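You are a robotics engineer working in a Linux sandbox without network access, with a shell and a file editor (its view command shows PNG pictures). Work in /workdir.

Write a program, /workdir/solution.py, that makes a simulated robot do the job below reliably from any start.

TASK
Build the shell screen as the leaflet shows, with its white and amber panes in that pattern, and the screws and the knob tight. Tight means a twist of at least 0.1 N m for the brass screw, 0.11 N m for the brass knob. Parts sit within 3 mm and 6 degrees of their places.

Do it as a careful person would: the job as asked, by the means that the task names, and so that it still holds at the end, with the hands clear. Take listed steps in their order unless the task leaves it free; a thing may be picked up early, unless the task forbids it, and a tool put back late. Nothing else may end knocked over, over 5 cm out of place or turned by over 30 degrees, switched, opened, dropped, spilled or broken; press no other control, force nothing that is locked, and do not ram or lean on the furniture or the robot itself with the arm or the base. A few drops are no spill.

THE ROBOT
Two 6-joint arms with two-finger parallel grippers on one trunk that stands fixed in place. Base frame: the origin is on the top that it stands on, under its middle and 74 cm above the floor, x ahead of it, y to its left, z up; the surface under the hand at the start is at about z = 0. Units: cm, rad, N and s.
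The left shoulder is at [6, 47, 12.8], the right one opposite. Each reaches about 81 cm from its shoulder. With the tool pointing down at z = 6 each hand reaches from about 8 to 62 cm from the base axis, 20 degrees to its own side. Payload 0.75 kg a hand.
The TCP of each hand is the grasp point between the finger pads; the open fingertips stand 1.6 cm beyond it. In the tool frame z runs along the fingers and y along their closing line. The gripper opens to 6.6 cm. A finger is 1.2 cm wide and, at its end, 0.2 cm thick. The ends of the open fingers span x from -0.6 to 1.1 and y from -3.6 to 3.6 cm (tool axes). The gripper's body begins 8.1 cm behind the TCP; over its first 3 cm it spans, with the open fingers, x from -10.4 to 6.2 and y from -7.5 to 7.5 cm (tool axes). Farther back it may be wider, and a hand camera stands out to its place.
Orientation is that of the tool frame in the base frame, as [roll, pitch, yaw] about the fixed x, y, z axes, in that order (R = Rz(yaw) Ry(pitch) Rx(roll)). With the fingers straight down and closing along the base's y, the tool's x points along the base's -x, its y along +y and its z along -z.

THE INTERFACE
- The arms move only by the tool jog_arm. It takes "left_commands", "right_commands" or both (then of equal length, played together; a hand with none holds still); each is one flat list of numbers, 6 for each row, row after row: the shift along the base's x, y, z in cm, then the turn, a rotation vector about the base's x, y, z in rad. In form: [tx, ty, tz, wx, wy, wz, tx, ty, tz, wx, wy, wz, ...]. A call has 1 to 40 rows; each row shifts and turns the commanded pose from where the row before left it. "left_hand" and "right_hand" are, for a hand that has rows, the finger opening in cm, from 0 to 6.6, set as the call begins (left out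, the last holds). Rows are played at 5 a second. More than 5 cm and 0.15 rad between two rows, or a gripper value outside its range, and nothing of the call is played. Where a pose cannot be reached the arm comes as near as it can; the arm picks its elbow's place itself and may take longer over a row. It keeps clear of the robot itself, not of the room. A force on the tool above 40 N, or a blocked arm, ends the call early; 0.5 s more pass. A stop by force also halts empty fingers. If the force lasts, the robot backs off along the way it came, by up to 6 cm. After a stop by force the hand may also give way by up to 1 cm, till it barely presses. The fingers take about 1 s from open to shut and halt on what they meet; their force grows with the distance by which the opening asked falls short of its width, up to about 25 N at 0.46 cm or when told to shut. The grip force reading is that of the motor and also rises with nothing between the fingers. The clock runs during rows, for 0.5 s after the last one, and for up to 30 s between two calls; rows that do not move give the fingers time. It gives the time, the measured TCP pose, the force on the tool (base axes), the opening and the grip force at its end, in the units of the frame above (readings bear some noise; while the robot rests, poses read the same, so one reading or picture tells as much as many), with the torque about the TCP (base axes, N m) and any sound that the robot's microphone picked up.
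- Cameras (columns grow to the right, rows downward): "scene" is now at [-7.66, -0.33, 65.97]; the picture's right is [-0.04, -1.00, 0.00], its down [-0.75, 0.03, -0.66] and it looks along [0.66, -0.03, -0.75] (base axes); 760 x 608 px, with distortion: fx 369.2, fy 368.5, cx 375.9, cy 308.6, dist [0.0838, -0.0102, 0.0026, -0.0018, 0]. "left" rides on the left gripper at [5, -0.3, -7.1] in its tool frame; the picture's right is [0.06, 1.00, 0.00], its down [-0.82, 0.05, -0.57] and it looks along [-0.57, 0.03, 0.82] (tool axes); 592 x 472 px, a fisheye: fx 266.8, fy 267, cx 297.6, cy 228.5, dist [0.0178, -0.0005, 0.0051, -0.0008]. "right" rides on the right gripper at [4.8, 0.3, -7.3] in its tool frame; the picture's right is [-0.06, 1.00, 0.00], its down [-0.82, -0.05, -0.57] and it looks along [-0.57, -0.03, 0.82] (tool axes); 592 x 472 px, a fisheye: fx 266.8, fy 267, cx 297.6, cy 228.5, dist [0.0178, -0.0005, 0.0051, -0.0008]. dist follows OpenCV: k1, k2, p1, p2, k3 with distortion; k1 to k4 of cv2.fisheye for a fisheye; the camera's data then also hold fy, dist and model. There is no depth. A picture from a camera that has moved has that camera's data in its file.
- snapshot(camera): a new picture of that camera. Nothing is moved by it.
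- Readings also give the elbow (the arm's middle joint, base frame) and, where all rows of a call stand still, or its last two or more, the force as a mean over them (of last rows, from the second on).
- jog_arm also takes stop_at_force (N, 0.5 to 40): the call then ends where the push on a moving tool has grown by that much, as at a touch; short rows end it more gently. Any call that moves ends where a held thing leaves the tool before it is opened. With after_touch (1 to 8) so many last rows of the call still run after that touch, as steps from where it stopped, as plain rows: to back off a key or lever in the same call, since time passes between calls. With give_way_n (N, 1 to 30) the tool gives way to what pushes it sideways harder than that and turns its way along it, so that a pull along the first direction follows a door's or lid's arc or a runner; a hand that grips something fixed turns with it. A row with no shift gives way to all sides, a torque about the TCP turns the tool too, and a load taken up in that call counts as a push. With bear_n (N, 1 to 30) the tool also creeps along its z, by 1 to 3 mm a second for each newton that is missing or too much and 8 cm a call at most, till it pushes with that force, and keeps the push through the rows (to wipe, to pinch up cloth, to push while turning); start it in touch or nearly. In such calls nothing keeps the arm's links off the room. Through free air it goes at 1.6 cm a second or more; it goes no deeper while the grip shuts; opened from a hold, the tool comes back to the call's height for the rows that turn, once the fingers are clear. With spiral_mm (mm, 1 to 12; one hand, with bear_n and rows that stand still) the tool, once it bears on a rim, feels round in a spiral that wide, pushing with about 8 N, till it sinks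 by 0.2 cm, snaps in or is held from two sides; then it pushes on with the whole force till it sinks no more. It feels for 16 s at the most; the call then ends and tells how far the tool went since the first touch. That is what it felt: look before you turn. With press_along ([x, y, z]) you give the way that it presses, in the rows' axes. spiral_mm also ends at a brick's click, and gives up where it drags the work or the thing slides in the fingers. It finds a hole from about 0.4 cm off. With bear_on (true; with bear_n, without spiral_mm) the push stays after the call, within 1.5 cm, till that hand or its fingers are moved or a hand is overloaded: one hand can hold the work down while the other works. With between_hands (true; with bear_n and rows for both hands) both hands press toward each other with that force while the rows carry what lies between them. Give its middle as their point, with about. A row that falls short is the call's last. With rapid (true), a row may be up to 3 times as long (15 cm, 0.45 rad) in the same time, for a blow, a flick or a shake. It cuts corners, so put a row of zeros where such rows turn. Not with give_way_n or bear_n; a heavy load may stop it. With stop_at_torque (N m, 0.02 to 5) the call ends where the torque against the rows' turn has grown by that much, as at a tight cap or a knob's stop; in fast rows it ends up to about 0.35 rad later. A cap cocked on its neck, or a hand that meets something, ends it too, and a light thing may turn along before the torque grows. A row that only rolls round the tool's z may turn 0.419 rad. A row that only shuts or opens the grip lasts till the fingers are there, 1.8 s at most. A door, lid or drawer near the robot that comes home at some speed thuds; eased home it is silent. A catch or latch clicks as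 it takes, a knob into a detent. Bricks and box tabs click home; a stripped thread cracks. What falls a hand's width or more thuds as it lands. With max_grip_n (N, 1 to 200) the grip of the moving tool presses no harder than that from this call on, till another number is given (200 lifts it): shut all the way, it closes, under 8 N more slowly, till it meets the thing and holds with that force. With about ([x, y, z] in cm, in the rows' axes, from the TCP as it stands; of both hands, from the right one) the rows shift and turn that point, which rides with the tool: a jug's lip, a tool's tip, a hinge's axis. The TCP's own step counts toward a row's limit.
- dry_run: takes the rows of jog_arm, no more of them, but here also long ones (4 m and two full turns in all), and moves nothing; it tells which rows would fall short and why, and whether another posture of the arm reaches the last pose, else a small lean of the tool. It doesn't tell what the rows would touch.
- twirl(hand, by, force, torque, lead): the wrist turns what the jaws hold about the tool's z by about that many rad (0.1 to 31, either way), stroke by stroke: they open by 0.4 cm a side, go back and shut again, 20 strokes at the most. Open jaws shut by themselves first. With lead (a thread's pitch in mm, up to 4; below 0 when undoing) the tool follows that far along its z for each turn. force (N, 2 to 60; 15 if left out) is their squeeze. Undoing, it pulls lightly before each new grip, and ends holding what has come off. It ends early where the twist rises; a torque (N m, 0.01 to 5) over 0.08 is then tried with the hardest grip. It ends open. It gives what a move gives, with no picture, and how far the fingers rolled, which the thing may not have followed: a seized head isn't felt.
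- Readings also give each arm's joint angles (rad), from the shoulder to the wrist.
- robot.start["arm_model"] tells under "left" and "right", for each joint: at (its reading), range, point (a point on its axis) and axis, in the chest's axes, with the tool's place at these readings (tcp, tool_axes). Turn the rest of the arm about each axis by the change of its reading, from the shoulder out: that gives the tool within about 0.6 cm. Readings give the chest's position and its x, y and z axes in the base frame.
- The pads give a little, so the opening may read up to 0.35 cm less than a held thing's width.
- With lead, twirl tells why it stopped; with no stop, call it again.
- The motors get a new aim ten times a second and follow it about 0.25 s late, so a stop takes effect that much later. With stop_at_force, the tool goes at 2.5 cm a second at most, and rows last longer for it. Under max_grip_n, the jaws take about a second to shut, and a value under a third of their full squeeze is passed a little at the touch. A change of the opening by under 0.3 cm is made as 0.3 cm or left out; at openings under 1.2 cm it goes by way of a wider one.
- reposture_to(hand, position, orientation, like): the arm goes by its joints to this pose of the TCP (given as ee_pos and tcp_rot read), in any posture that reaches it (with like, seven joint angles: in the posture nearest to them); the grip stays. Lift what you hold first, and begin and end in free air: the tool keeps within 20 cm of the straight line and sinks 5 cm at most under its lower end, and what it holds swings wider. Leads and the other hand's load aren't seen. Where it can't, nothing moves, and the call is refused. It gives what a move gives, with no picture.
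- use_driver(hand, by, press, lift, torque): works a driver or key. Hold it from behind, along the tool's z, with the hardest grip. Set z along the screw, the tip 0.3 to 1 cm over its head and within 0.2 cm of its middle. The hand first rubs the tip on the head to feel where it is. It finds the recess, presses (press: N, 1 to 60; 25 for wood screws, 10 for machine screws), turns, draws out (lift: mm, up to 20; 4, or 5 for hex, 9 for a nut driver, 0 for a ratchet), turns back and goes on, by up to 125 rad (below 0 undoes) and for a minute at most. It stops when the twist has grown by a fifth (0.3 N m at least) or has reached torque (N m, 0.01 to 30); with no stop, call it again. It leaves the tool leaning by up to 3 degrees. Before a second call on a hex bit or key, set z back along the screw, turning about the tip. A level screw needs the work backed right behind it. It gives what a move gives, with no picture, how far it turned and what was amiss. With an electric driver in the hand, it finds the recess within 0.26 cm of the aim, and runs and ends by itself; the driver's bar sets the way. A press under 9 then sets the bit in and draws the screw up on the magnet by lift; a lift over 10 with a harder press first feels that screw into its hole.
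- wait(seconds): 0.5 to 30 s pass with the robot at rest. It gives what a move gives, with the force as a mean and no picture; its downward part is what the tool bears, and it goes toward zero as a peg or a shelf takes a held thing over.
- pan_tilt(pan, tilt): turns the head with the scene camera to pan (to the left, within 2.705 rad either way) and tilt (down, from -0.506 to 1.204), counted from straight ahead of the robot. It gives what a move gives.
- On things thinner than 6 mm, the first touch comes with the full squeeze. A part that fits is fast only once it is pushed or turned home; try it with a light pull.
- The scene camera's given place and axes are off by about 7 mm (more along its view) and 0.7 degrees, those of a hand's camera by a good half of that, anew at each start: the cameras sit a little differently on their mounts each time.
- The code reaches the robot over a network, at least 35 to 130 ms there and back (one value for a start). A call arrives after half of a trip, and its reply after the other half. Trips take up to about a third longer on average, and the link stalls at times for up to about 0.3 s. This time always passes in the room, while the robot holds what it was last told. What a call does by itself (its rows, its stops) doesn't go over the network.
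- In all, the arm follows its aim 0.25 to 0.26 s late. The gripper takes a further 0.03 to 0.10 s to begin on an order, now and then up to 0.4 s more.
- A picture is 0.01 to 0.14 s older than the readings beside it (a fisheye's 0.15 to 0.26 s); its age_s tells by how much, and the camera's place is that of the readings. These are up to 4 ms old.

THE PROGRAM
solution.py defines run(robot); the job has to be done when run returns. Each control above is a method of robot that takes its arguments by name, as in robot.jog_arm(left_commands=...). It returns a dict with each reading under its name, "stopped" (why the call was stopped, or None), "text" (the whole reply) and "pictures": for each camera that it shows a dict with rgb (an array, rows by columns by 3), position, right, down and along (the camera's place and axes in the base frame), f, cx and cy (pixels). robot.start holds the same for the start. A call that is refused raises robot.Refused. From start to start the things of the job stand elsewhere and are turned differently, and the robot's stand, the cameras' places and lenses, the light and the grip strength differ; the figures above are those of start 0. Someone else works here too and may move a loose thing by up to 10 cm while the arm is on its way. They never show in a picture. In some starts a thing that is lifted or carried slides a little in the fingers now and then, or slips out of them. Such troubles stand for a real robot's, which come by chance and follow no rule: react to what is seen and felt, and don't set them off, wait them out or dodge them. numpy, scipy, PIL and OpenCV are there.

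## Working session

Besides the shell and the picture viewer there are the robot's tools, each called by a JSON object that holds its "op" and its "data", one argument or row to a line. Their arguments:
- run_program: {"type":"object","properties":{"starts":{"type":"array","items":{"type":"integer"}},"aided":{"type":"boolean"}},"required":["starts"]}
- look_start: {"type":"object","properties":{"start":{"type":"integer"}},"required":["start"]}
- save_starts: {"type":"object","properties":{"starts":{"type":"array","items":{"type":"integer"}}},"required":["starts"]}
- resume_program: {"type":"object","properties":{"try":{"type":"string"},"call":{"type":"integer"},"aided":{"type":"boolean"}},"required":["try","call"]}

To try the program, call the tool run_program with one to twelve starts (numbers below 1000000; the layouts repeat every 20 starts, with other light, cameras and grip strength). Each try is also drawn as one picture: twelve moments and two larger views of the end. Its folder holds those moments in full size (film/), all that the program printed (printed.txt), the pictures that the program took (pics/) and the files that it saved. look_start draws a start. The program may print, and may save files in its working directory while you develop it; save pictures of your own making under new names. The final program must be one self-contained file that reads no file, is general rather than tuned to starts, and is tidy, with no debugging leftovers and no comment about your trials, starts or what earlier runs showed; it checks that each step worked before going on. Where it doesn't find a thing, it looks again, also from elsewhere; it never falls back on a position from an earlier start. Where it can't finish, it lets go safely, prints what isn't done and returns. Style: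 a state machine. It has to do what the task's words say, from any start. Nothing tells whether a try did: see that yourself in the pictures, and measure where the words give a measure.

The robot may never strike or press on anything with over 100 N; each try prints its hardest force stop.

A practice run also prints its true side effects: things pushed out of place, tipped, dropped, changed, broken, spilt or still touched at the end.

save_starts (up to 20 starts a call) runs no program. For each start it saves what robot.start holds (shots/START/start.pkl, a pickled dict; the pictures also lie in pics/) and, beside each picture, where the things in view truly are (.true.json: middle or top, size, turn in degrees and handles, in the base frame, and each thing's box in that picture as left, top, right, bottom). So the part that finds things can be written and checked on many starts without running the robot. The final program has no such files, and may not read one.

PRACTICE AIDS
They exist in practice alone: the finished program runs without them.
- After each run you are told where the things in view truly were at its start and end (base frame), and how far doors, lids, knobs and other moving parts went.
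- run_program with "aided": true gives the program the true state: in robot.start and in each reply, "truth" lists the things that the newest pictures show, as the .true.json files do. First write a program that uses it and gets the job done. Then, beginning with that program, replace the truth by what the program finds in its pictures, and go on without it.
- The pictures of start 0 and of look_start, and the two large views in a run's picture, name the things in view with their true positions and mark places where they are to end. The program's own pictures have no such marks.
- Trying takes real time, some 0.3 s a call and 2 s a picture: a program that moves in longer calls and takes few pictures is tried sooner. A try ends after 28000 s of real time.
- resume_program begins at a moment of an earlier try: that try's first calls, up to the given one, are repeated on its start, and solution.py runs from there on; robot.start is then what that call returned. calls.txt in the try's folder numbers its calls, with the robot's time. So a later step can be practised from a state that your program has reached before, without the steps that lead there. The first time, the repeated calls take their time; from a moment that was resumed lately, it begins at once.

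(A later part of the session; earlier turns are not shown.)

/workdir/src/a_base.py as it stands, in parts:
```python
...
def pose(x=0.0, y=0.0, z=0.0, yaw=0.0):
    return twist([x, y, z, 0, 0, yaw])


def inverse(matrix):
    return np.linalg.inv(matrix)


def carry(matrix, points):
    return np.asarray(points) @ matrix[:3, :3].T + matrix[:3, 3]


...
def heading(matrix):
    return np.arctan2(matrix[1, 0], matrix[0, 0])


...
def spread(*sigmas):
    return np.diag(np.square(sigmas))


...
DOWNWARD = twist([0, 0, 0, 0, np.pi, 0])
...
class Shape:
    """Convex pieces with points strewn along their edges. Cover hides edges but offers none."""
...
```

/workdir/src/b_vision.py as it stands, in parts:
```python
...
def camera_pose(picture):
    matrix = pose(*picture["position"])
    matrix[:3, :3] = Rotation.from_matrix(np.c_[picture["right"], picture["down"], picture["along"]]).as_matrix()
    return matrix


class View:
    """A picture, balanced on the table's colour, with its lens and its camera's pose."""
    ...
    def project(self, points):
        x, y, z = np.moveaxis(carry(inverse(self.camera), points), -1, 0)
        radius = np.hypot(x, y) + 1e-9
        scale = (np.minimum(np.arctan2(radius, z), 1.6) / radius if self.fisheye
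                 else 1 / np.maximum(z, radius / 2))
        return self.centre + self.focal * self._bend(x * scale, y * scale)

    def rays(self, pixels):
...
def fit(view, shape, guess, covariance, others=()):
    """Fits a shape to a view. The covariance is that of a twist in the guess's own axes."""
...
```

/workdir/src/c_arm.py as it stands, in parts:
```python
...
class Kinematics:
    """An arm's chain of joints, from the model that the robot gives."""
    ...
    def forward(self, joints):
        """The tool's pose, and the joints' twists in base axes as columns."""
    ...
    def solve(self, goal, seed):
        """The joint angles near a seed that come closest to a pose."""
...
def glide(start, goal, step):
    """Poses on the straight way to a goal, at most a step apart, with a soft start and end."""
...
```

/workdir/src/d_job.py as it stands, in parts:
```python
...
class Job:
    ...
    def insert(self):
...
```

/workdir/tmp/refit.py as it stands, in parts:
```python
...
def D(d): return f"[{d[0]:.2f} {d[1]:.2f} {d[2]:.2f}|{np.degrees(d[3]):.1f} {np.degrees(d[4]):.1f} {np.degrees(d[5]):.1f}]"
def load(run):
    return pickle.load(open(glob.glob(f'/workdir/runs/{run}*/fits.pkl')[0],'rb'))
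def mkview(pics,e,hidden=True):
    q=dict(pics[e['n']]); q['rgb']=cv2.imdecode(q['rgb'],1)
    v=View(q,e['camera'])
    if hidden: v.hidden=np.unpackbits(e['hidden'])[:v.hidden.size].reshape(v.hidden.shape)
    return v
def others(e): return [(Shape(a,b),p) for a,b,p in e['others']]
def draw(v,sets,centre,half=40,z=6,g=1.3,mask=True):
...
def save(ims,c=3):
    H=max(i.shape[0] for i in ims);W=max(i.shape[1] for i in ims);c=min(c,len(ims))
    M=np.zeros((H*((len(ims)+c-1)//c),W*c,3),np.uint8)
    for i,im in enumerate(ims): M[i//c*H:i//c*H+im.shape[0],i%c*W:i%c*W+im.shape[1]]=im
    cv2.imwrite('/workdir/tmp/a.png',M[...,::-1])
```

{"op": "resume_program", "data": {
  "try": "028_start0",
  "call": 732,
  "aided": true
}}

```text
start 0: the program ran to its end; ended at 1434 s after 27 calls; force stops 0; side effects: screen driver is still touched; picture: runs/029_start0/film.png
truly, at the start (base frame, cm): screen frame middle [34.3, 2.7, 8.4], turned -4.0 degrees; white pane middle [24.2, 33.4, 3.4], turned -100.0 degrees; amber pane middle [36.1, 31.3, 3.4], turned -100.0 degrees; white pane middle [28.2, 32.7, 3.4], turned -100.0 degrees; amber pane middle [40.0, 30.6, 3.4], turned -100.0 degrees; white pane middle [32.1, 32.0, 3.4], turned -100.0 degrees; amber pane middle [43.9, 29.9, 3.4], turned -100.0 degrees; grooved post middle [26.2, 21.9, 8.3], turned -100.0 degrees; grooved post middle [38.0, 19.8, 8.3], turned -100.0 degrees; cross bar middle [35.1, -28.7, 1.2], turned -94.0 degrees; cross bar middle [30.3, -28.1, 1.2], turned -103.0 degrees; cross bar middle [25.6, -27.4, 1.2], turned -96.0 degrees; top rail middle [34.0, -21.7, 1.9], turned -8.0 degrees; brass screw middle [41.7, -35.8, 1.4], turned -98.0 degrees; brass screw middle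 [41.3, -39.3, 1.4], turned -98.0 degrees; brass knob middle [42.0, -29.6, 1.8], turned -98.0 degrees
truly, at the end (base frame, cm): screen frame middle [23.6, -3.0, 8.4], turned -8.0 degrees; white pane middle [17.0, -2.1, 6.0], turned -8.0 degrees; amber pane middle [23.6, -3.0, 6.0], turned -8.0 degrees; white pane middle [30.3, -3.9, 6.0], turned -9.0 degrees; amber pane middle [17.0, -2.1, 13.6], turned -8.0 degrees; white pane middle [23.6, -3.0, 13.6], turned -8.0 degrees; amber pane middle [30.2, -3.9, 13.6], turned -9.0 degrees; grooved post middle [20.3, -2.5, 8.9], turned -8.0 degrees; grooved post middle [26.9, -3.5, 8.9], turned -8.0 degrees; cross bar middle [30.3, -4.0, 9.8], turned 171.0 degrees; cross bar middle [17.0, -2.1, 9.8], turned 172.0 degrees; cross bar middle [23.6, -3.0, 9.8], turned 172.0 degrees; top rail middle [23.6, -3.0, 17.6], turned -8.0 degrees; brass screw middle [13.2, -1.5, 17.2], turned 103.0 degrees; stubby screwdriver middle [13.4, -1.5, 24.5], turned 111.0 degrees; pane rack middle [32.5, 27.5, 1.2], turned -99.0 degrees
6, -3.0, 8.4], [25.0, 10.0, 16.8], -8.0, 0)]
  TURN 0.5 {'stop_at_torque': 0.15} rolled 0.499 tip [13.22 -1.31 18.3 ] 1420.2 (12.92,-1.12,24.63|-0.2,0.4,49.4) Tz -0.049 F [-1.6, -7.7, -2.9] w 3.02 24.8 roll 0.569
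[([13.2, -1.5, 17.2], [1.1, 1.1, 2.0], 157.0, 0)] [([23.6, -3.0, 8.4], [25.0, 10.0, 16.8], -8.0, 0)]
  TURN 0.5 {'stop_at_torque': 0.15} rolled 0.493 tip [13.18 -1.37 18.31] 1422.1 (12.98,-1.07,24.64|-0.2,0.2,21.1) Tz -0.006 F [-2.2, -13.8, -6.5] w 3.02 24.2 roll 1.061
[([13.2, -1.5, 17.2], [1.1, 1.1, 2.0], 157.0, 0)] [([23.6, -3.0, 8.4], [25.0, 10.0, 16.8], -8.0, 0)]
  TURN 0.5 {'stop_at_torque': 0.15} rolled 0.502 tip [13.16 -1.3  18.33] 1424.1 (13.14,-0.95,24.66|-0.1,0.3,-7.9) Tz 0.042 F [-1.5, -14.8, -5.0] w 3.02 23.4 roll 1.564
[([13.2, -1.5, 17.2], [1.1, 1.1, 2.0], 157.0, 0)] [([23.6, -3.0, 8.4], [25.0, 10.0, 16.8], -8.0, 0)]
  TURN 0.5 {'stop_at_torque': 0.15} rolled 0.493 tip [13.09 -1.17 18.33] 1425.9 (13.25,-0.87,24.66|-0.1,0.4,-36.2) Tz 0.028 F [1.2, 5.2, 9.2] w 3.02 23.7 roll 2.056
[([13.2, -1.4, 17.3], [1.1, 1.1, 2.0], 157.0, 0)] [([23.6, -3.0, 8.4], [25.0, 10.0, 16.8], -8.0, 0)]
  TURN 0.5 {'stop_at_torque': 0.15} rolled 0.494 tip [13.11 -0.99 18.2 ] 1427.7 (13.39,-0.80,24.53|-0.0,0.4,-64.6) Tz 0.026 F [2.1, 12.2, 13.6] w 3.0 24.2 roll 2.55
[([13.2, -1.5, 17.2], [1.1, 1.1, 2.0], 131.0, 0)] [([23.6, -3.0, 8.4], [25.0, 10.0, 16.8], -8.0, 0)]
  TURN 0.5 {'stop_at_torque': 0.15} rolled 0.505 tip [13.28 -0.96 18.19] 1429.4 (13.60,-0.95,24.52|0.1,0.7,-93.8) Tz 0.072 F [2.1, 9.3, 12.6] w 3.0 23.9 roll 3.054
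[([13.2, -1.5, 17.2], [1.1, 1.1, 2.0], 103.0, 0)] [([23.6, -3.0, 8.4], [25.0, 10.0, 16.8], -8.0, 0)]
  TURN 0.5 {'stop_at_torque': 0.15} rolled 0.004 tip [13.28 -0.96 18.19] 1430.4 (13.60,-0.96,24.52|0.1,0.7,-94.0) Tz 0.011 F [1.9, 11.2, 12.4] w 3.0 24.1 roll 3.058
[([13.2, -1.5, 17.2], [1.1, 1.1, 2.0], 103.0, 0)] [([23.6, -3.0, 8.4], [25.0, 10.0, 16.8], -8.0, 0)]
  TURN 0.5 {'stop_at_torque': 0.15} rolled -0.000 tip [13.28 -0.97 18.19] 1431.4 (13.60,-0.96,24.52|0.1,0.7,-94.0) Tz 0.020 F [0.7, 10.1, 11.7] w 3.0 24.4 roll 3.058
[([13.2, -1.5, 17.2], [1.1, 1.1, 2.0], 103.0, 0)] [([23.6, -3.0, 8.4], [25.0, 10.0, 16.8], -8.0, 0)]
END 1431.4 (13.60,-0.96,24.52|0.1,0.7,-94.0) Tz 0.020 F [0.7, 10.1, 11.7] w 3.0 24.4 roll 3.058
[([13.2, -1.5, 17.2], [1.1, 1.1, 2.0], 103.0, 0)] [([23.6, -3.0, 8.4], [25.0, 10.0, 16.8], -8.0, 0)]
[([13.2, -1.5, 17.2], [1.1, 1.1, 2.0], 103.0, 0)] [([13.4, -1.5, 24.5], [9.5, 3.6, 3.3], 111.0, 84)]
calls 759 real 206
```

```bash
cd /workdir; grep -v ' fit ' runs/029_start0/printed.txt | cut -c1-500
```

```text
== #732 t=1406 FASTEN step 12 screw frame (23.72,-2.84,-0.02|-0.1,-0.1,-8.2)
  TURN -2.0 {} rolled -1.986 tip [13.28 -1.21 18.35] 1409.5 (12.96,-1.34,24.68|-0.2,0.5,106.0) Tz -0.018 F [1.1, 9.9, 3.1] w 3.02 24.0 roll -0.419
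PRESS [13.26 -1.21 18.23] 1416.7 (12.94,-1.34,24.56|-0.1,0.6,106.5) Tz -0.010 F [-1.2, -4.5, -1.4] w 3.02 24.7 roll -0.426
[([13.2, -1.5, 17.2], [1.1, 1.1, 2.0], 157.0, 0)]
  TURN 0.5 {'stop_at_torque': 0.15} rolled 0.496 tip [13.28 -1.26 18.32] 1418.5 (12.92,-1.22,24.65|-0.3,0.5,78.0) Tz 0.006 F [-2.1, -15.5, -8.9] w 3.02 24.3 roll 0.07
[([13.2, -1.5, 17.2], [1.1, 1.1, 2.0], 157.0, 0)] [([23.6, -3.0, 8.4], [25.0, 10.0, 16.8], -8.0, 0)]
  TURN 0.5 {'stop_at_torque': 0.15} rolled 0.499 tip [13.22 -1.31 18.3 ] 1420.2 (12.92,-1.12,24.63|-0.2,0.4,49.4) Tz -0.049 F [-1.6, -7.7, -2.9] w 3.02 24.8 roll 0.569
[([13.2, -1.5, 17.2], [1.1, 1.1, 2.0], 157.0, 0)] [([23.6, -3.0, 8.4], [25.0, 10.0, 16.8], -8.0, 0)]
  TURN 0.5 {'stop_at_torque': 0.15} rolled 0.493 tip [13.18 -1.37 18.31] 1422.1 (12.98,-1.07,24.64|-0.2,0.2,21.1) Tz -0.006 F [-2.2, -13.8, -6.5] w 3.02 24.2 roll 1.061
[([13.2, -1.5, 17.2], [1.1, 1.1, 2.0], 157.0, 0)] [([23.6, -3.0, 8.4], [25.0, 10.0, 16.8], -8.0, 0)]
  TURN 0.5 {'stop_at_torque': 0.15} rolled 0.502 tip [13.16 -1.3  18.33] 1424.1 (13.14,-0.95,24.66|-0.1,0.3,-7.9) Tz 0.042 F [-1.5, -14.8, -5.0] w 3.02 23.4 roll 1.564
[([13.2, -1.5, 17.2], [1.1, 1.1, 2.0], 157.0, 0)] [([23.6, -3.0, 8.4], [25.0, 10.0, 16.8], -8.0, 0)]
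  TURN 0.5 {'stop_at_torque': 0.15} rolled 0.493 tip [13.09 -1.17 18.33] 1425.9 (13.25,-0.87,24.66|-0.1,0.4,-36.2) Tz 0.028 F [1.2, 5.2, 9.2] w 3.02 23.7 roll 2.056
[([13.2, -1.4, 17.3], [1.1, 1.1, 2.0], 157.0, 0)] [([23.6, -3.0, 8.4], [25.0, 10.0, 16.8], -8.0, 0)]
  TURN 0.5 {'stop_at_torque': 0.15} rolled 0.494 tip [13.11 -0.99 18.2 ] 1427.7 (13.39,-0.80,24.53|-0.0,0.4,-64.6) Tz 0.026 F [2.1, 12.2, 13.6] w 3.0 24.2 roll 2.55
[([13.2, -1.5, 17.2], [1.1, 1.1, 2.0], 131.0, 0)] [([23.6, -3.0, 8.4], [25.0, 10.0, 16.8], -8.0, 0)]
  TURN 0.5 {'stop_at_torque': 0.15} rolled 0.505 tip [13.28 -0.96 18.19] 1429.4 (13.60,-0.95,24.52|0.1,0.7,-93.8) Tz 0.072 F [2.1, 9.3, 12.6] w 3.0 23.9 roll 3.054
[([13.2, -1.5, 17.2], [1.1, 1.1, 2.0], 103.0, 0)] [([23.6, -3.0, 8.4], [25.0, 10.0, 16.8], -8.0, 0)]
  TURN 0.5 {'stop_at_torque': 0.15} rolled 0.004 tip [13.28 -0.96 18.19] 1430.4 (13.60,-0.96,24.52|0.1,0.7,-94.0) Tz 0.011 F [1.9, 11.2, 12.4] w 3.0 24.1 roll 3.058
[([13.2, -1.5, 17.2], [1.1, 1.1, 2.0], 103.0, 0)] [([23.6, -3.0, 8.4], [25.0, 10.0, 16.8], -8.0, 0)]
  TURN 0.5 {'stop_at_torque': 0.15} rolled -0.000 tip [13.28 -0.97 18.19] 1431.4 (13.60,-0.96,24.52|0.1,0.7,-94.0) Tz 0.020 F [0.7, 10.1, 11.7] w 3.0 24.4 roll 3.058
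[([13.2, -1.5, 17.2], [1.1, 1.1, 2.0], 103.0, 0)] [([23.6, -3.0, 8.4], [25.0, 10.0, 16.8], -8.0, 0)]
END 1431.4 (13.60,-0.96,24.52|0.1,0.7,-94.0) Tz 0.020 F [0.7, 10.1, 11.7] w 3.0 24.4 roll 3.058
[([13.2, -1.5, 17.2], [1.1, 1.1, 2.0], 103.0, 0)] [([23.6, -3.0, 8.4], [25.0, 10.0, 16.8], -8.0, 0)]
[([13.2, -1.5, 17.2], [1.1, 1.1, 2.0], 103.0, 0)] [([13.4, -1.5, 24.5], [9.5, 3.6, 3.3], 111.0, 84)]
calls 759 real 206
```

```bash
cd /workdir && cat > tmp/d5.py <<'E'
import sys; sys.path.insert(0,'tmp')
from refit import *
run=sys.argv[1]; pics,log=load(run); ims=[]
T=np.array([float(a) for a in sys.argv[2].split(',')])
for n in sorted(pics):
    if len(sys.argv)>3 and str(n) not in sys.argv[3:]: continue
    v=mkview(pics,dict(n=n,camera=pics[n]['camera']),False)
    c=v.project(T)
    im=draw(v,[(c[None],(255,0,0))],v.project(T+[0,0,.6]),half=24,z=8,mask=False,g=1.5); cv2.putText(im,str(n),(4,16),0,.6,(255,255,255),2); ims.append(im)
save(ims,4)
E
python3 tmp/d5.py 029 13.24,-1.32,18.3
```

```text
(no output)
```

View /workdir/tmp/a.png

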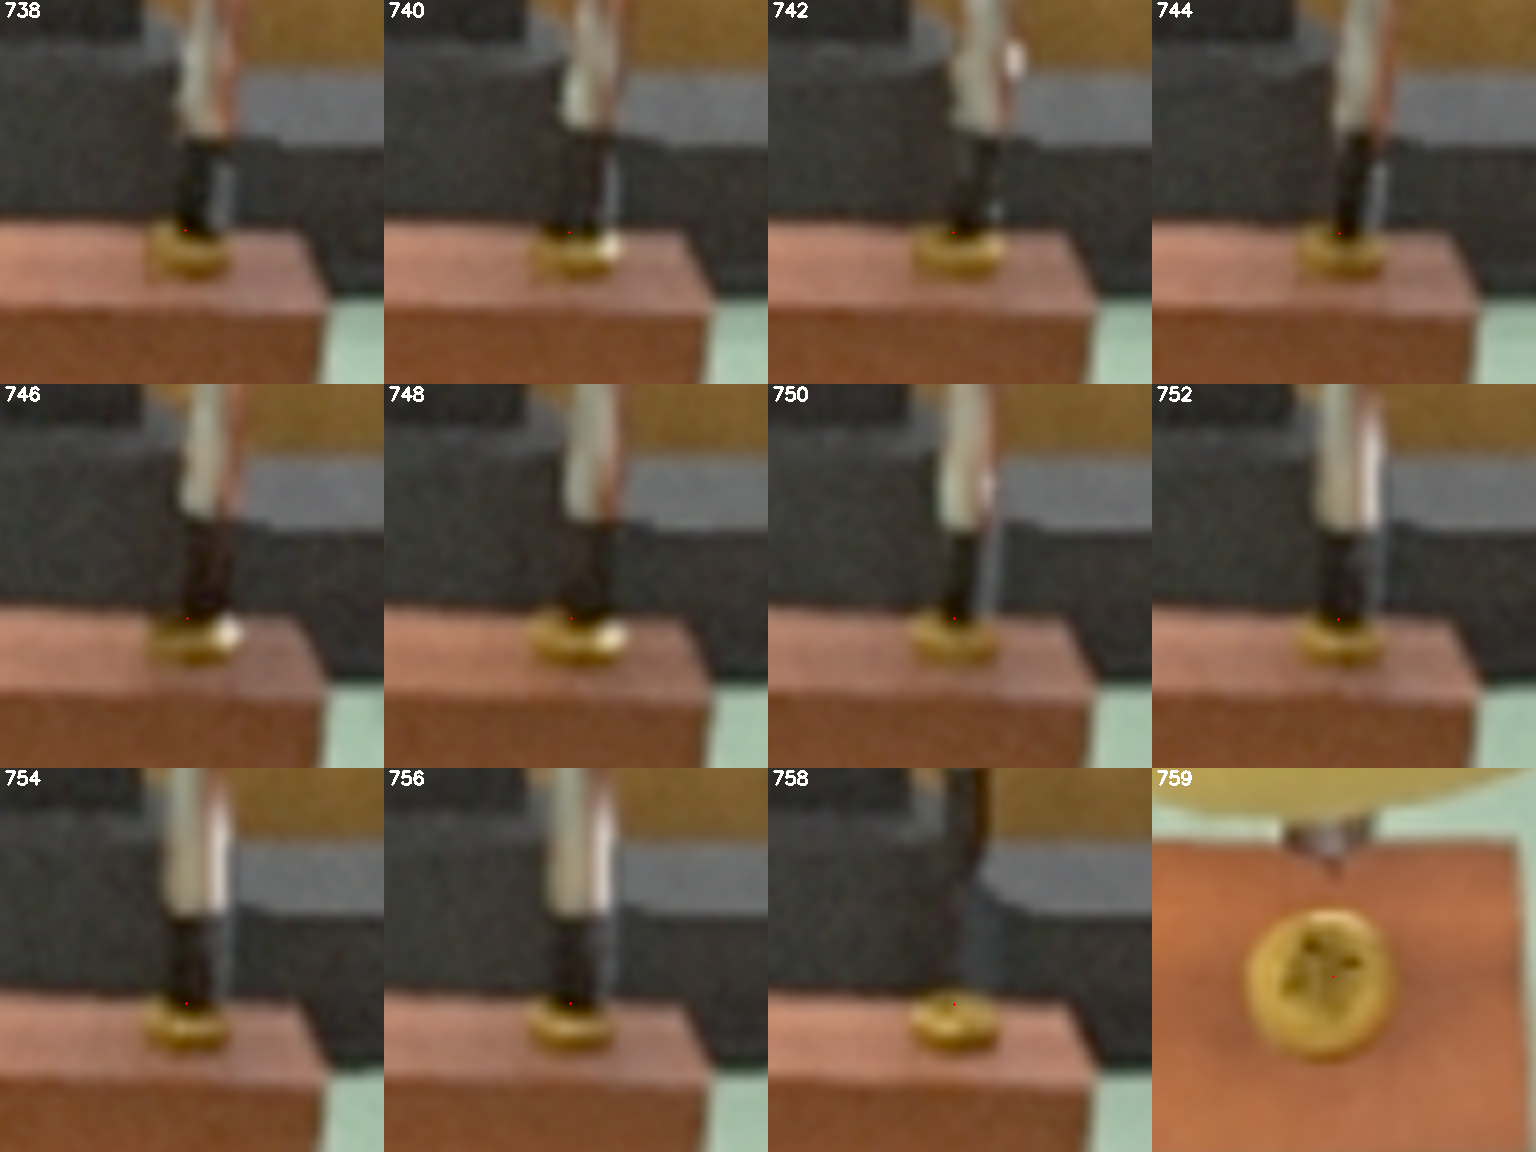

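```bash
cd /workdir
ls runs/024_start0; ls runs/024_start0/*.py 2>/dev/null; f=$(ls runs/024_start0/*.py | head -1); sed -n '/^def _after_resume(job): pass/,$p' $f; grep -v ' fit 34' runs/024_start0/printed.txt | cut -c1-200 | head -90
```

```text
calls.txt
film
film.png
fits.pkl
pics
printed.txt
solution.py
states.pkl
runs/024_start0/solution.py
def _after_resume(job): pass
def _own(s, fitit=True):
    arm = s.arm
    s.world.loosen_frame(0.05, 0.004)
    view = arm.look()
    s.world.sight_frame(view, s.screen, arm, [(Shape(s.kind.pieces), arm.tool @ s.held)])
    if not fitit: return
    to_part = adjoint(pose(z=2))
    f = fit(view, Shape(s.kind.pieces), arm.tool @ s.held, to_part @ spread(0.1, 0.03, 0.03, 0.015, 0.03, 0.01) @ to_part.T)
    if f.score > .4: s.held[:3, 3] = (inverse(arm.tool) @ f.pose)[:3, 3]
    print("   own", s.foot(), H(arm.tool), 'held', s.held[:3, 3])
def _peck(s, shift, depth):
    arm, kind = s.arm, s.kind
    foot = s.held[:3, 3]
    n = arm.line_up(foot, carry(s.over_seat(kind.entry, shift), foot), 0.35, .05)
    print("   lined up", shift, n, s.foot())
    _own(s)
    arm.dip(s.foot()[2] - kind.entry + depth)
    print("   dipped", s.foot(), s.robot.last[arm.side + "_ft_force"])
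def _insert(s):
    arm, kind = s.arm, s.kind
    s.held[:3, :3] = DOWNWARD[:3, :3]
    ray = s.held[:3, 3] - arm.mount[:3, 3]
    s.held[:3, 3] += ray / ray[2] * -.25
    arm.move(s.over_seat(kind.entry + 0.5), step=0.6)
    for k in range(8):
        _peck(s, (0, 0), 0.7)
        _own(s)
        deep = s.foot()[2] < kind.entry - 0.25
        print('PECK', k, 'IN' if deep else 'out', s.foot())
        if deep:
            arm.move(s.over_seat(kind.entry - 1.3), step=0.4, touching=True)
            _own(s); s.helper.look()
            return State.FASTEN
        else: arm.dip(-0.6)
    return State.DONE
def _fasten(s):
    arm = s.arm
    s.withdraw(s.helper)
    def at(yaw, z): return pose(*s.seat[:2, 3], 0, yaw) @ hand(0.25, 0, z)
    def rep(tag):
        r = s.robot.last
        print(tag, r['time_s'], H(arm.tool), 'T', r['right_torque'], 'F', r['right_ft_force'], 'w', arm.width, r['right_grip_force'])
    z = RAIL_TOP + FINGERTIP + 0.1
    yaw = heading(arm.tool @ DOWNWARD)
    arm.grip(2.2)
    for k in range(14):
        arm.follow([at(y, z + .1) for y in np.linspace(yaw, 1.8, 25)[1:]])
        _own(s, False)
        arm.move(at(1.8, z), step=.3, touching=True)
        arm.grip(0); rep('GRIP %d' % k)
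        for a, b in ((1.8, 0.3), (0.3, -1.2)):
            arm.follow([at(y, z) for y in np.linspace(a, b, 13)[1:]], touching=True); rep('TURN')
        yaw = -1.2
        tq = s.robot.last['right_torque'][2]
        arm.grip(2.2); rep('OPEN')
        _own(s, False)
        if abs(tq) > .15: break
    arm.move(raised(arm.tool, 4))
    s.withdraw(arm); s.watch(18); s.helper.look()
    return State.DONE
Job.insert = _insert; Job.fasten = _fasten
_wrap_state('insert'); _wrap_state('fasten')
== #573 t=1031 CHECK step 11 top rail frame (24.00,-2.17,-0.01|-0.0,0.0,-11.2)
   #574 right -> (22.00,-31.00,26.00|0.0,-0.0,34.4) err [0.13 0.07 0.14|-0.1 -0.4 -0.2] F [3.6, 2.1, 2.4] w 6.55 
   #575 left -> (27.11,13.54,25.13|-0.0,-37.3,-101.1) err [-0.02 0.11 -0.13|0.3 -0.3 -0.0] F [-3.8, 1.2, -4.5] w 6.57 
   #576 fit 33 score 0.79 at (24.00,-2.15,-0.03|-0.0,0.0,-11.2) moved [-0.00 0.02 -0.01|0.0 0.0 -0.0] sd [0.02 0.02 0.03|0.1 0.1 0.1]
   #576 fit RAIL score 0.84 at (24.02,-2.15,16.13|-0.3,0.2,-11.2) moved [0.00 0.01 -0.00|-0.3 0.2 -0.1] sd [0.06 0.05 0.03|0.4 0.3 0.6]
CHECK top rail 0.8420282359750335 [ 0.    0.01 -0.   -0.    0.   -0.  ]
== #576 t=1038 PARK step 12 screw frame (24.01,-2.16,-0.01|-0.0,0.0,-11.2)
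== #576 t=1038 FIND step 12 screw frame (24.01,-2.16,-0.01|-0.0,0.0,-11.2)
   #578 right -> (41.84,-35.80,9.55|0.0,-0.0,17.3) err [0.05 -0.19 -0.05|-0.1 -0.2 -0.1] F [1.2, 0.1, -0.6] w 4.05 
   #579 fit SCREW score 0.78 at (41.76,-35.68,0.39|-0.0,-0.0,17.3) moved [-0.04 0.14 -0.00|-0.0 -0.0 -0.0] sd [0.04 0.03 0.08|0.6 0.6 4.5]
== #579 t=1044 GRASP step 12 screw frame (24.01,-2.16,-0.01|-0.0,0.0,-11.2)
   #580 right -> (41.76,-35.68,6.54|-0.0,-0.0,17.6) err [0.06 0.15 0.13|-0.1 -0.2 0.2] F [3.5, 1.3, -0.6] w 3.07 
   #581 fit SCREW score 0.88 at (41.78,-35.72,0.40|-0.0,0.0,17.6) moved [0.01 -0.04 0.01|-0.0 0.0 0.0] sd [0.04 0.02 0.07|0.6 0.6 1.7]
   #582 right -> (41.78,-35.72,4.35|-0.0,-0.0,17.6) err [0.01 0.07 0.10|-0.2 -0.2 -0.2] F [0.4, 0.8, 0.2] w 3.07 
   #583 right -> (41.78,-35.72,3.55|-0.0,-0.0,17.6) err [0.01 0.02 -0.08|0.0 -0.2 -0.2] F [2.0, 1.9, 0.5] w 3.07 
   #585 right -> (41.79,-35.71,7.47|-0.0,-0.2,17.4) err [-0.03 -0.08 -0.41|0.0 0.5 -0.2] F [-1.7, -1.7, -3.3] w 0.97 
   #586 fit SCREW score 0.91 at (41.86,-35.80,3.97|0.3,-2.0,17.2) moved [0.16 0.02 -0.03|0.2 -2.2 -0.0] sd [0.05 0.02 0.08|0.7 1.2 0.6]
== #586 t=1055 CARRY step 12 screw frame (24.01,-2.16,-0.01|-0.0,0.0,-11.2)
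   #587 left -> (20.51,14.85,23.81|-0.0,-37.3,-101.1) err [0.03 -0.25 0.35|-0.6 -0.7 -0.2] F [0.4, -3.0, 0.7] w 6.57 
   #588 right -> (13.62,-0.10,22.52|-0.3,2.2,-11.2) err [-0.15 -0.02 0.47|0.8 0.2 -0.1] F [-0.4, -0.3, 0.5] w 0.97 
   #589 fit SCREW score 0.89 at (13.49,-0.12,19.93|0.5,0.6,-11.2) moved [0.00 -0.04 -0.01|-0.5 0.2 0.0] sd [0.05 0.02 0.08|0.7 1.1 0.6]
   seen right [-0.17 -0.07 19.94] [ 0.48  0.58 -0.12]
   #590 fit SCREW score 0.24 at (13.52,-0.12,19.92|0.5,0.6,-11.3) moved [-0.00 0.00 -0.00|0.0 0.0 0.0] sd [0.05 0.04 0.09|0.7 1.1 0.6]
   seen left [-0.18 -0.07 19.94] [ 0.49  0.56 -0.1 ]
== #590 t=1064 INSERT step 12 screw frame (24.09,-2.15,-0.02|-0.0,0.0,-11.2)
   #591 right -> (13.70,-0.08,21.17|-0.0,0.0,-11.2) err [-0.20 0.05 -0.04|-0.0 0.3 -0.1] F [1.6, 9.9, 4.8] w 0.97 
   lined up (0, 0) 1 [-0.04 -0.05 18.04]
   #593 fit SCREW score 0.78 at (13.66,-0.15,18.06|-0.2,-0.5,-11.4) moved [0.00 -0.00 -0.00|-0.0 -0.5 0.0] sd [0.03 0.02 0.03|0.7 1.0 0.6]
   own [-0.02 -0.05 18.09] (13.64,-0.13,20.93|-0.2,0.1,-11.4) held [-0.02 -0.01  2.86]
   dipped [ 0.15 -0.08 17.45] [-1.1, 3.7, 0.1]
   #595 fit SCREW score 0.86 at (13.82,-0.25,17.46|-1.1,-0.8,-11.5) moved [0.01 0.00 -0.00|0.0 -1.0 -0.0] sd [0.04 0.02 0.03|0.7 1.1 0.6]
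   own [ 0.18 -0.08 17.48] (13.81,-0.19,20.32|-1.2,0.2,-11.5) held [-0.03 -0.    2.86]
PECK 0 IN [ 0.18 -0.08 17.48]
   #596 right -> (13.63,-0.13,19.37|-0.0,-0.0,-11.2) err [0.02 -0.12 0.22|0.3 0.2 -0.1] F [0.0, 3.1, 0.5] w 0.97 T
   #597 fit SCREW score 0.53 at (13.65,-0.21,16.72|0.3,0.0,-11.3) moved [-0.03 0.00 -0.00|0.0 -0.2 -0.0] sd [0.05 0.04 0.03|0.8 1.6 0.6]
   own [-0.01  0.02 16.74] (13.65,-0.23,19.59|0.3,0.2,-11.3) held [0.   0.   2.87]
== #598 t=1074 FASTEN step 12 screw frame (24.04,-2.25,-0.02|-0.0,-0.0,-11.0)
   #599 left -> (22.00,31.00,26.00|0.0,-0.0,-34.4) err [0.03 0.00 -0.17|-0.2 0.0 0.5] F [2.1, -2.5, 0.7] w 6.57 
   #601 right -> (13.60,0.02,19.58|-0.0,-0.0,103.1) err [-0.11 0.07 -0.26|0.4 -0.5 0.0] F [1.4, 16.1, 8.0] w 2.16 
   #603 right -> (13.61,-0.09,19.48|0.0,-0.0,103.1) err [0.11 0.03 -0.12|0.1 -0.2 -0.1] F [-0.4, -0.3, -1.6] w 2.16 T
GRIP 0 1091.4 (13.62,-0.08,19.35|-0.3,0.1,103.2) T [-0.16, 0.09, 0.01] F [0.5, 7.0, 4.3] w 0.99 25.3
   #605 right -> (13.90,-0.26,19.48|0.0,-0.0,17.2) err [-0.24 0.10 -0.14|0.1 0.3 0.2] F [-1.0, -1.3, 0.3] w 0.99 T
TURN 1095.3 (13.66,-0.16,19.34|0.2,0.3,17.4) T [0.27, 0.0, 0.03] F [-1.0, -1.3, 0.3] w 0.99 25.1
   #606 right -> (13.76,-0.57,19.48|0.0,-0.0,-68.8) err [-0.19 0.06 -0.13|0.4 0.5 0.3] F [-2.2, 0.1, -0.9] w 0.99 T
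TURN 1099.2 (13.57,-0.51,19.35|-0.4,0.6,-68.4) T [0.26, -0.09, 0.04] F [-2.2, 0.1, -0.9] w 0.99 25.1
OPEN 1101.4 (13.83,-0.60,19.40|-0.3,0.5,-68.7) T [0.21, 0.04, 0.06] F [-1.3, -1.4, -2.9] w 2.18 0.1
   #609 right -> (13.61,-0.28,19.58|-0.0,-0.0,103.1) err [0.13 -0.00 -0.06|0.2 -0.4 -0.1] F [0.4, 6.3, 2.6] w 2.18 
   #611 right -> (13.52,-0.42,19.48|0.0,-0.0,103.1) err [0.16 -0.01 -0.15|-0.1 -0.3 -0.1] F [1.0, 9.5, 3.1] w 2.18 T
GRIP 1 1112.6 (13.54,-0.40,19.33|-0.0,0.2,103.1) T [0.02, -0.02, 0.02] F [1.2, 8.0, 1.4] w 0.97 25.4
   #613 right -> (13.82,-0.59,19.48|0.0,-0.0,17.2) err [-0.26 -0.07 -0.15|0.2 0.4 0.2] F [-0.9, -3.0, 0.2] w 0.97 T
TURN 1116.4 (13.55,-0.65,19.33|0.3,0.4,17.4) T [0.29, 0.01, 0.05] F [-0.9, -3.0, 0.2] w 0.97 25.1
   #614 right -> (13.67,-0.89,19.48|0.0,-0.0,-68.8) err [-0.17 0.02 -0.17|0.6 0.4 0.5] F [-1.9, 3.7, -0.4] w 0.97 T
TURN 1120.4 (13.50,-0.87,19.31|-0.2,0.7,-68.2) T [0.29, -0.03, 0.03] F [-1.9, 3.7, -0.4] w 0.97 24.9
OPEN 1122.7 (13.66,-0.98,19.36|0.1,0.5,-68.5) T [0.23, 0.02, 0.04] F [0.1, -0.6, -1.4] w 2.16 0.1
   #617 right -> (13.51,-0.64,19.58|-0.0,-0.0,103.1) err [0.18 -0.05 -0.07|-0.1 -0.1 -0.0] F [1.8, 11.5, 5.0] w 2.16 
   #619 right -> (13.43,-0.81,19.48|0.0,-0.0,103.1) err [0.26 0.11 -0.12|0.2 -0.2 -0.1] F [1.8, 9.0, 4.9] w 2.18 T
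GRIP 2 1133.8 (13.45,-0.72,19.38|-0.0,-0.4,103.2) T [-0.28, 0.12, 0.0] F [1.4, 11.1, 8.0] w 0.97 24.9
   #621 right -> (13.73,-0.98,19.48|0.0,-0.0,17.2) err [-0.20 -0.04 -0.08|0.3 0.2 0.3] F [-1.0, -0.3, -1.7] w 0.97 T
TURN 1137.6 (13.53,-1.02,19.40|0.3,0.1,17.5) T [0.11, -0.11, 0.02] F [-1.0, -0.3, -1.7] w 0.97 25.1
   #622 right -> (13.58,-1.29,19.48|0.0,-0.0,-68.8) err [-0.17 -0.01 -0.13|0.6 -0.0 0.2] F [1.6, 14.0, 6.5] w 0.97 T
TURN 1141.4 (13.40,-1.30,19.35|0.2,0.5,-68.5) T [-0.31, 0.0, 0.03] F [1.6, 14.0, 6.5] w 0.97 25.1
OPEN 1143.7 (13.47,-1.38,19.36|0.1,0.4,-68.7) T [0.21, -0.09, 0.05] F [-0.3, 3.8, 0.5] w 2.16 0.0
   #625 right -> (13.42,-0.98,19.58|-0.0,-0.0,103.1) err [0.01 -0.19 -0.04|0.1 -0.1 -0.1] F [-0.2, 1.7, -0.2] w 2.16 
   #627 right -> (13.35,-1.13,19.48|0.0,-0.0,103.1) err [0.01 0.03 0.12|0.3 -0.1 -0.1] F [-0.8, 2.1, 1.3] w 2.16 T
GRIP 3 1154.9 (13.32,-1.11,19.60|-0.1,-0.3,103.1) T [0.05, -0.12, -0.02] F [-1.6, -0.5, 0.1] w 0.97 24.6
   #629 right -> (13.65,-1.30,19.48|0.0,-0.0,17.2) err [-0.17 0.02 0.08|0.7 0.2 0.0] F [0.0, 4.8, 1.2] w 0.97 T
TURN 1158.8 (13.48,-1.28,19.56|0.7,-0.0,17.2) T [-0.1, 0.11, 0.02] F [0.0, 4.8, 1.2] w 0.97 25.2
   #630 right -> (13.50,-1.61,19.48|0.0,-0.0,-68.8) err [-0.13 0.09 0.07|0.7 0.1 0.2] F [-0.7, 5.0, -0.2] w 0.97 T
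TURN 1162.6 (13.37,-1.52,19.55|0.2,0.7,-68.6) T [-0.03, 0.03, -0.01] F [-0.7, 5.0, -0.2] w 0.97 24.9
OPEN 1164.8 (13.53,-1.56,19.54|0.3,0.6,-68.7) T [0.01, -0.09, 0.0] F [0.5, 4.9, 1.9] w 2.16 0.1
   #633 right -> (13.35,-1.08,19.58|-0.0,-0.0,103.1) err [-0.02 -0.11 0.04|0.1 -0.0 -0.0] F [0.0, 1.0, -0.6] w 2.16 
   #635 right -> (13.36,-1.14,19.48|0.0,-0.0,103.1) err [0.00 0.00 0.13|0.2 -0.1 -0.0] F [-0.4, 1.3, 1.1] w 2.16 T
GRIP 4 1175.7 (13.29,-1.11,19.63|0.0,-0.2,103.1) T [0.1, -0.06, -0.04] F [-0.4, -1.7, 0.6] w 0.97 25.1
   #637 right -> (13.66,-1.31,19.48|0.0,-0.0,17.2) err [-0.11 0.07 0.10|0.7 0.1 0.0] F [0.4, 5.7, 0.9] w 0.97 T
TURN 1179.6 (13.54,-1.24,19.58|0.7,-0.1,17.2) T [-0.06, 0.09, 0.02] F [0.4, 5.7, 0.9] w 0.97 25.4
   #638 right -> (13.51,-1.61,19.48|0.0,-0.0,-68.8) err [-0.10 0.12 0.06|0.6 -0.2 0.1] F [0.4, 6.3, 0.9] w 0.97 T
TURN 1183.5 (13.41,-1.50,19.54|0.4,0.5,-68.7) T [-0.08, -0.09, 0.03] F [0.4, 6.3, 0.9] w 0.97 25.2
OPEN 1185.8 (13.45,-1.53,19.52|0.3,0.5,-68.8) T [-0.11, -0.04, 0.04] F [0.7, 6.2, 2.2] w 2.16 0.1
   #641 right -> (13.37,-1.05,19.58|-0.0,-0.0,103.1) err [0.06 -0.01 -0.02|0.0 0.2 -0.1] F [1.2, 6.5, 2.1] w 2.16 
   #643 right -> (13.37,-1.11,19.48|0.0,-0.0,103.1) err [0.06 0.04 -0.09|0.0 -0.1 -0.0] F [2.4, 9.8, 3.6] w 2.16 T
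GRIP 5 1196.7 (13.28,-1.07,19.36|-0.1,-0.0,103.2) T [-0.28, 0.08, -0.02] F [2.5, 11.4, 5.0] w 0.99 25.2
   #645 right -> (13.67,-1.28,19.48|0.0,-0.0,17.2) err [-0.10 0.00 -0.10|0.2 0.1 0.2] F [0.3, 4.5, -0.9] w 0.99 T
TURN 1200.5 (13.56,-1.28,19.38|0.2,0.0,17.3) T [-0.19, -0.09, 0.03] F [0.3, 4.5, -0.9] w 0.99 25.2
   #646 right -> (13.52,-1.59,19.48|0.0,-0.0,-68.8) err [-0.08 0.11 -0.13|0.3 -0.3 0.3] F [2.1, 11.5, 4.2] w 0.99 T
TURN 1204.4 (13.44,-1.48,19.35|0.4,0.2,-68.5) T [-0.28, -0.06, 0.03] F [2.1, 11.5, 4.2] w 0.99 25.1
OPEN 1206.6 (13.43,-1.57,19.40|0.2,0.0,-68.8) T [0.21, -0.1, 0.07] F [-0.6, -0.5, -2.4] w 2.18 0.0
   #649 right -> (13.37,-0.94,19.58|-0.0,-0.0,103.1) err [-0.01 0.05 0.01|0.3 -0.1 -0.2] F [1.4, 10.7, 4.3] w 2.18 
   #651 right -> (13.37,-1.04,19.48|0.0,-0.0,103.1) err [-0.03 0.06 0.01|0.2 -0.1 0.0] F [0.4, 6.6, 4.2] w 2.18 T
GRIP 6 1217.8 (13.25,-1.00,19.50|0.1,-0.1,103.2) T [-0.18, -0.05, -0.06] F [0.5, 6.0, 1.1] w 0.97 25.1
   #653 right -> (13.66,-1.21,19.48|0.0,-0.0,17.2) err [-0.09 0.03 0.01|0.7 0.1 0.1] F [1.1, 13.8, 7.2] w 0.97 T
```

```bash
cd /workdir && cat > tmp/he.py <<'E'
"""hand-eye from own-camera frame sightings at several rolls: he.py RUN n.."""
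import sys; sys.path.insert(0,'tmp')
from refit import *
from scipy.optimize import least_squares
run=sys.argv[1]; pics,log=load(run)
st=pickle.load(open(glob.glob(f'runs/{run}*/states.pkl')[0],'rb')); job=pickle.loads([v for k,v in st.items() if k!='held'][-1][1])
a=job[2]['arms']['right'][2]; mount,given,offs=a['mount'],a['given_mount'],a['offsets']
s0=pickle.load(open('shots/0/start.pkl','rb')); ch=Kinematics(s0['arm_model']['right'],s0['chest position'])
T,C=[],[]
for n in map(int,sys.argv[2:]):
    e=[e for e in log if e['n']==n and isinstance(e['name'],int) and e['name']>20][0]
    v=mkview(pics,e)
    f=fit(v,Shape(*e['shape']),e['pose'],spread(.15,.15,.15,.01,.01,.01),others(e))
    read=camera_pose(pics[n])@inverse(given)
    q=ch.rest
    for g in glide(ch.forward(q)[0],read,1): q=ch.solve(g,q)
    t=ch.forward(q+offs)[0]; T.append(t); C.append(inverse(f.pose)@v.camera)
    tip=carry(inverse(v.camera)@f.pose,(-10.58,0,18.3))
    print(n,round(f.score,2),'yaw %.0f'%np.degrees(heading(t@DOWNWARD)),'screw in world via this view',carry(t@mount,tip),D(np.sqrt(np.diag(f.covariance))))
E
python3 tmp/he.py 028 717 720 723; python3 tmp/he.py 027 726 729 732;  python3 tmp/he.py 024 602 608 610 616 618 624 626 632 634 640 642
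```

```text
717 0.92 yaw 171 screw in world via this view [13.23 -1.39 18.22] [0.04 0.02 0.05|0.0 0.2 0.1]
720 0.77 yaw 82 screw in world via this view [13.12 -1.34 18.22] [0.02 0.01 0.03|0.1 0.1 0.1]
723 0.69 yaw -8 screw in world via this view [13.27 -0.76 18.33] [0.04 0.03 0.07|0.1 0.1 0.1]
726 0.63 yaw -8 screw in world via this view [13.09 -1.1  18.15] [0.06 0.03 0.07|0.1 0.2 0.2]
729 0.69 yaw 82 screw in world via this view [13.05 -1.43 18.16] [0.02 0.01 0.04|0.1 0.1 0.1]
732 0.78 yaw 172 screw in world via this view [13.28 -1.43 18.21] [0.04 0.02 0.07|0.1 0.4 0.1]
602 0.84 yaw 103 screw in world via this view [13.69 -0.39 18.26] [0.02 0.01 0.02|0.0 0.1 0.1]
608 0.82 yaw -69 screw in world via this view [13.68 -0.54 18.34] [0.01 0.01 0.03|0.1 0.1 0.1]
610 0.84 yaw 103 screw in world via this view [13.54 -0.68 18.25] [0.02 0.01 0.02|0.0 0.1 0.1]
616 0.82 yaw -68 screw in world via this view [13.56 -0.89 18.35] [0.01 0.01 0.03|0.1 0.1 0.1]
618 0.82 yaw 103 screw in world via this view [13.44 -1.07 18.21] [0.02 0.01 0.02|0.0 0.1 0.1]
624 0.78 yaw -69 screw in world via this view [13.44 -1.19 18.35] [0.01 0.01 0.03|0.1 0.1 0.1]
626 0.81 yaw 103 screw in world via this view [13.35 -1.34 18.25] [0.02 0.01 0.02|0.0 0.1 0.1]
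632 0.78 yaw -69 screw in world via this view [13.36 -1.29 18.27] [0.01 0.01 0.03|0.1 0.1 0.1]
634 0.81 yaw 103 screw in world via this view [13.39 -1.45 18.27] [0.02 0.01 0.02|0.0 0.1 0.1]
640 0.79 yaw -69 screw in world via this view [13.38 -1.31 18.27] [0.01 0.01 0.03|0.1 0.1 0.1]
642 0.81 yaw 103 screw in world via this view [13.4  -1.4  18.27] [0.02 0.01 0.02|0.1 0.1 0.1]
```

```bash
cd /workdir && cat > tmp/tr.py <<'E'
import sys; sys.path.insert(0,'tmp')
from refit import *
import json
def tru(s):
    t=json.load(open(glob.glob(f'shots/{s}/pics/*scene*.true.json')[0])); return t if isinstance(t,list) else t['things']
st=pickle.load(open('shots/0/start.pkl','rb')); p=st['pictures']['scene']; v=View(p,camera_pose(p))
def bp(px,z): r=v.rays(np.array(px,float)); return v.camera[:3,3]+r*(z-v.camera[2,3])/r[2]
def rp(s):
    k=[x for x in tru(s) if 'rail' in x['name']][0]; return pose(*k['centre'][:2],0,np.radians(k['yaw']))
def lp(s):
    k=sorted([x for x in tru(s) if 'post' in x['name']],key=lambda x:x['centre'][0]); return pose(*np.mean([x['centre'][:2] for x in k],0),0,np.radians(k[0]['yaw']+90))
print('rail seen',bp((476,361),2.0),'frame corner',bp((325,420),.5),bp((381,420),.5))
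R=[carry(inverse(rp(0)),bp(px,.8)) for px in ((453,313),(456,422),(594,435),(560,315))]; print(np.round(R,1))
L=[carry(inverse(lp(0)),bp(px,.8)) for px in ((310,322),(274,445),(138,433),(212,311))]; print(np.round(L,1))
def dist(F,poly):
    pts=np.array([a+(b-a)*t for a,b in zip(poly,np.roll(poly,1,0)) for t in np.linspace(0,1,60)])
    q=carry(inverse(F),pts); d=np.maximum(np.abs(q[:,0])-12.5,np.abs(q[:,1])-5); return d.min()
for near,sw in (((12.5,0),-.2),((12.5,0),-.26),((10.5,0),-.2),((10.5,0),-.26),((9,0),-.26),((9,-1),-.2)):
    F=pose(*near,0,sw)@pose(10.4)
    print(near,sw,'far screw',np.linalg.norm(carry(F,(10.58,0,0))[:2]-[6,-47]).round(1),'near',np.linalg.norm(carry(F,(-10.58,0,0))[:2]-[6,-47]).round(1),np.sort([dist(F,carry(rp(s),R)) for s in range(20)])[:6].round(1))
F=pose(12.5,0,0,.2)@pose(10.4); print('left',np.sort([dist(F,carry(lp(s),L)) for s in range(20)])[:6].round(1))
E
python3 tmp/tr.py
```

```text
rail seen [ 33.44 -22.35   2.  ] frame corner [22.7   7.88  0.5 ] [22.25 -2.46  0.5 ]
[[ 13.1   3.2   0.8]
 [-13.4   3.7   0.8]
 [-12.9 -20.1   0.8]
 [ 15.  -20.8   0.8]]
[[ 15.2  -5.8   0.8]
 [-12.7  -6.7   0.8]
 [-13.2  17.4   0.8]
 [ 15.4  17.1   0.8]]
(12.5, 0) -0.2 far screw 50.7 near 47.5 [1.5 3.7 4.4 6.2 6.6 7.2]
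(12.5, 0) -0.26 far screw 49.5 near 47.5 [0.4 2.3 3.  4.7 5.3 5.6]
(10.5, 0) -0.2 far screw 49.6 near 47.2 [1.4 3.4 4.2 5.8 6.6 6.9]
(10.5, 0) -0.26 far screw 48.4 near 47.2 [0.2 2.  3.  4.3 5.3 5.5]
(9, 0) -0.26 far screw 47.7 near 47.1 [0.1 1.8 2.9 4.  5.1 5.5]
(9, -1) -0.2 far screw 48.0 near 46.1 [0.4 2.2 3.3 4.5 5.7 5.9]
left [-0.8  1.2  2.4  2.6  2.8  2.8]
```

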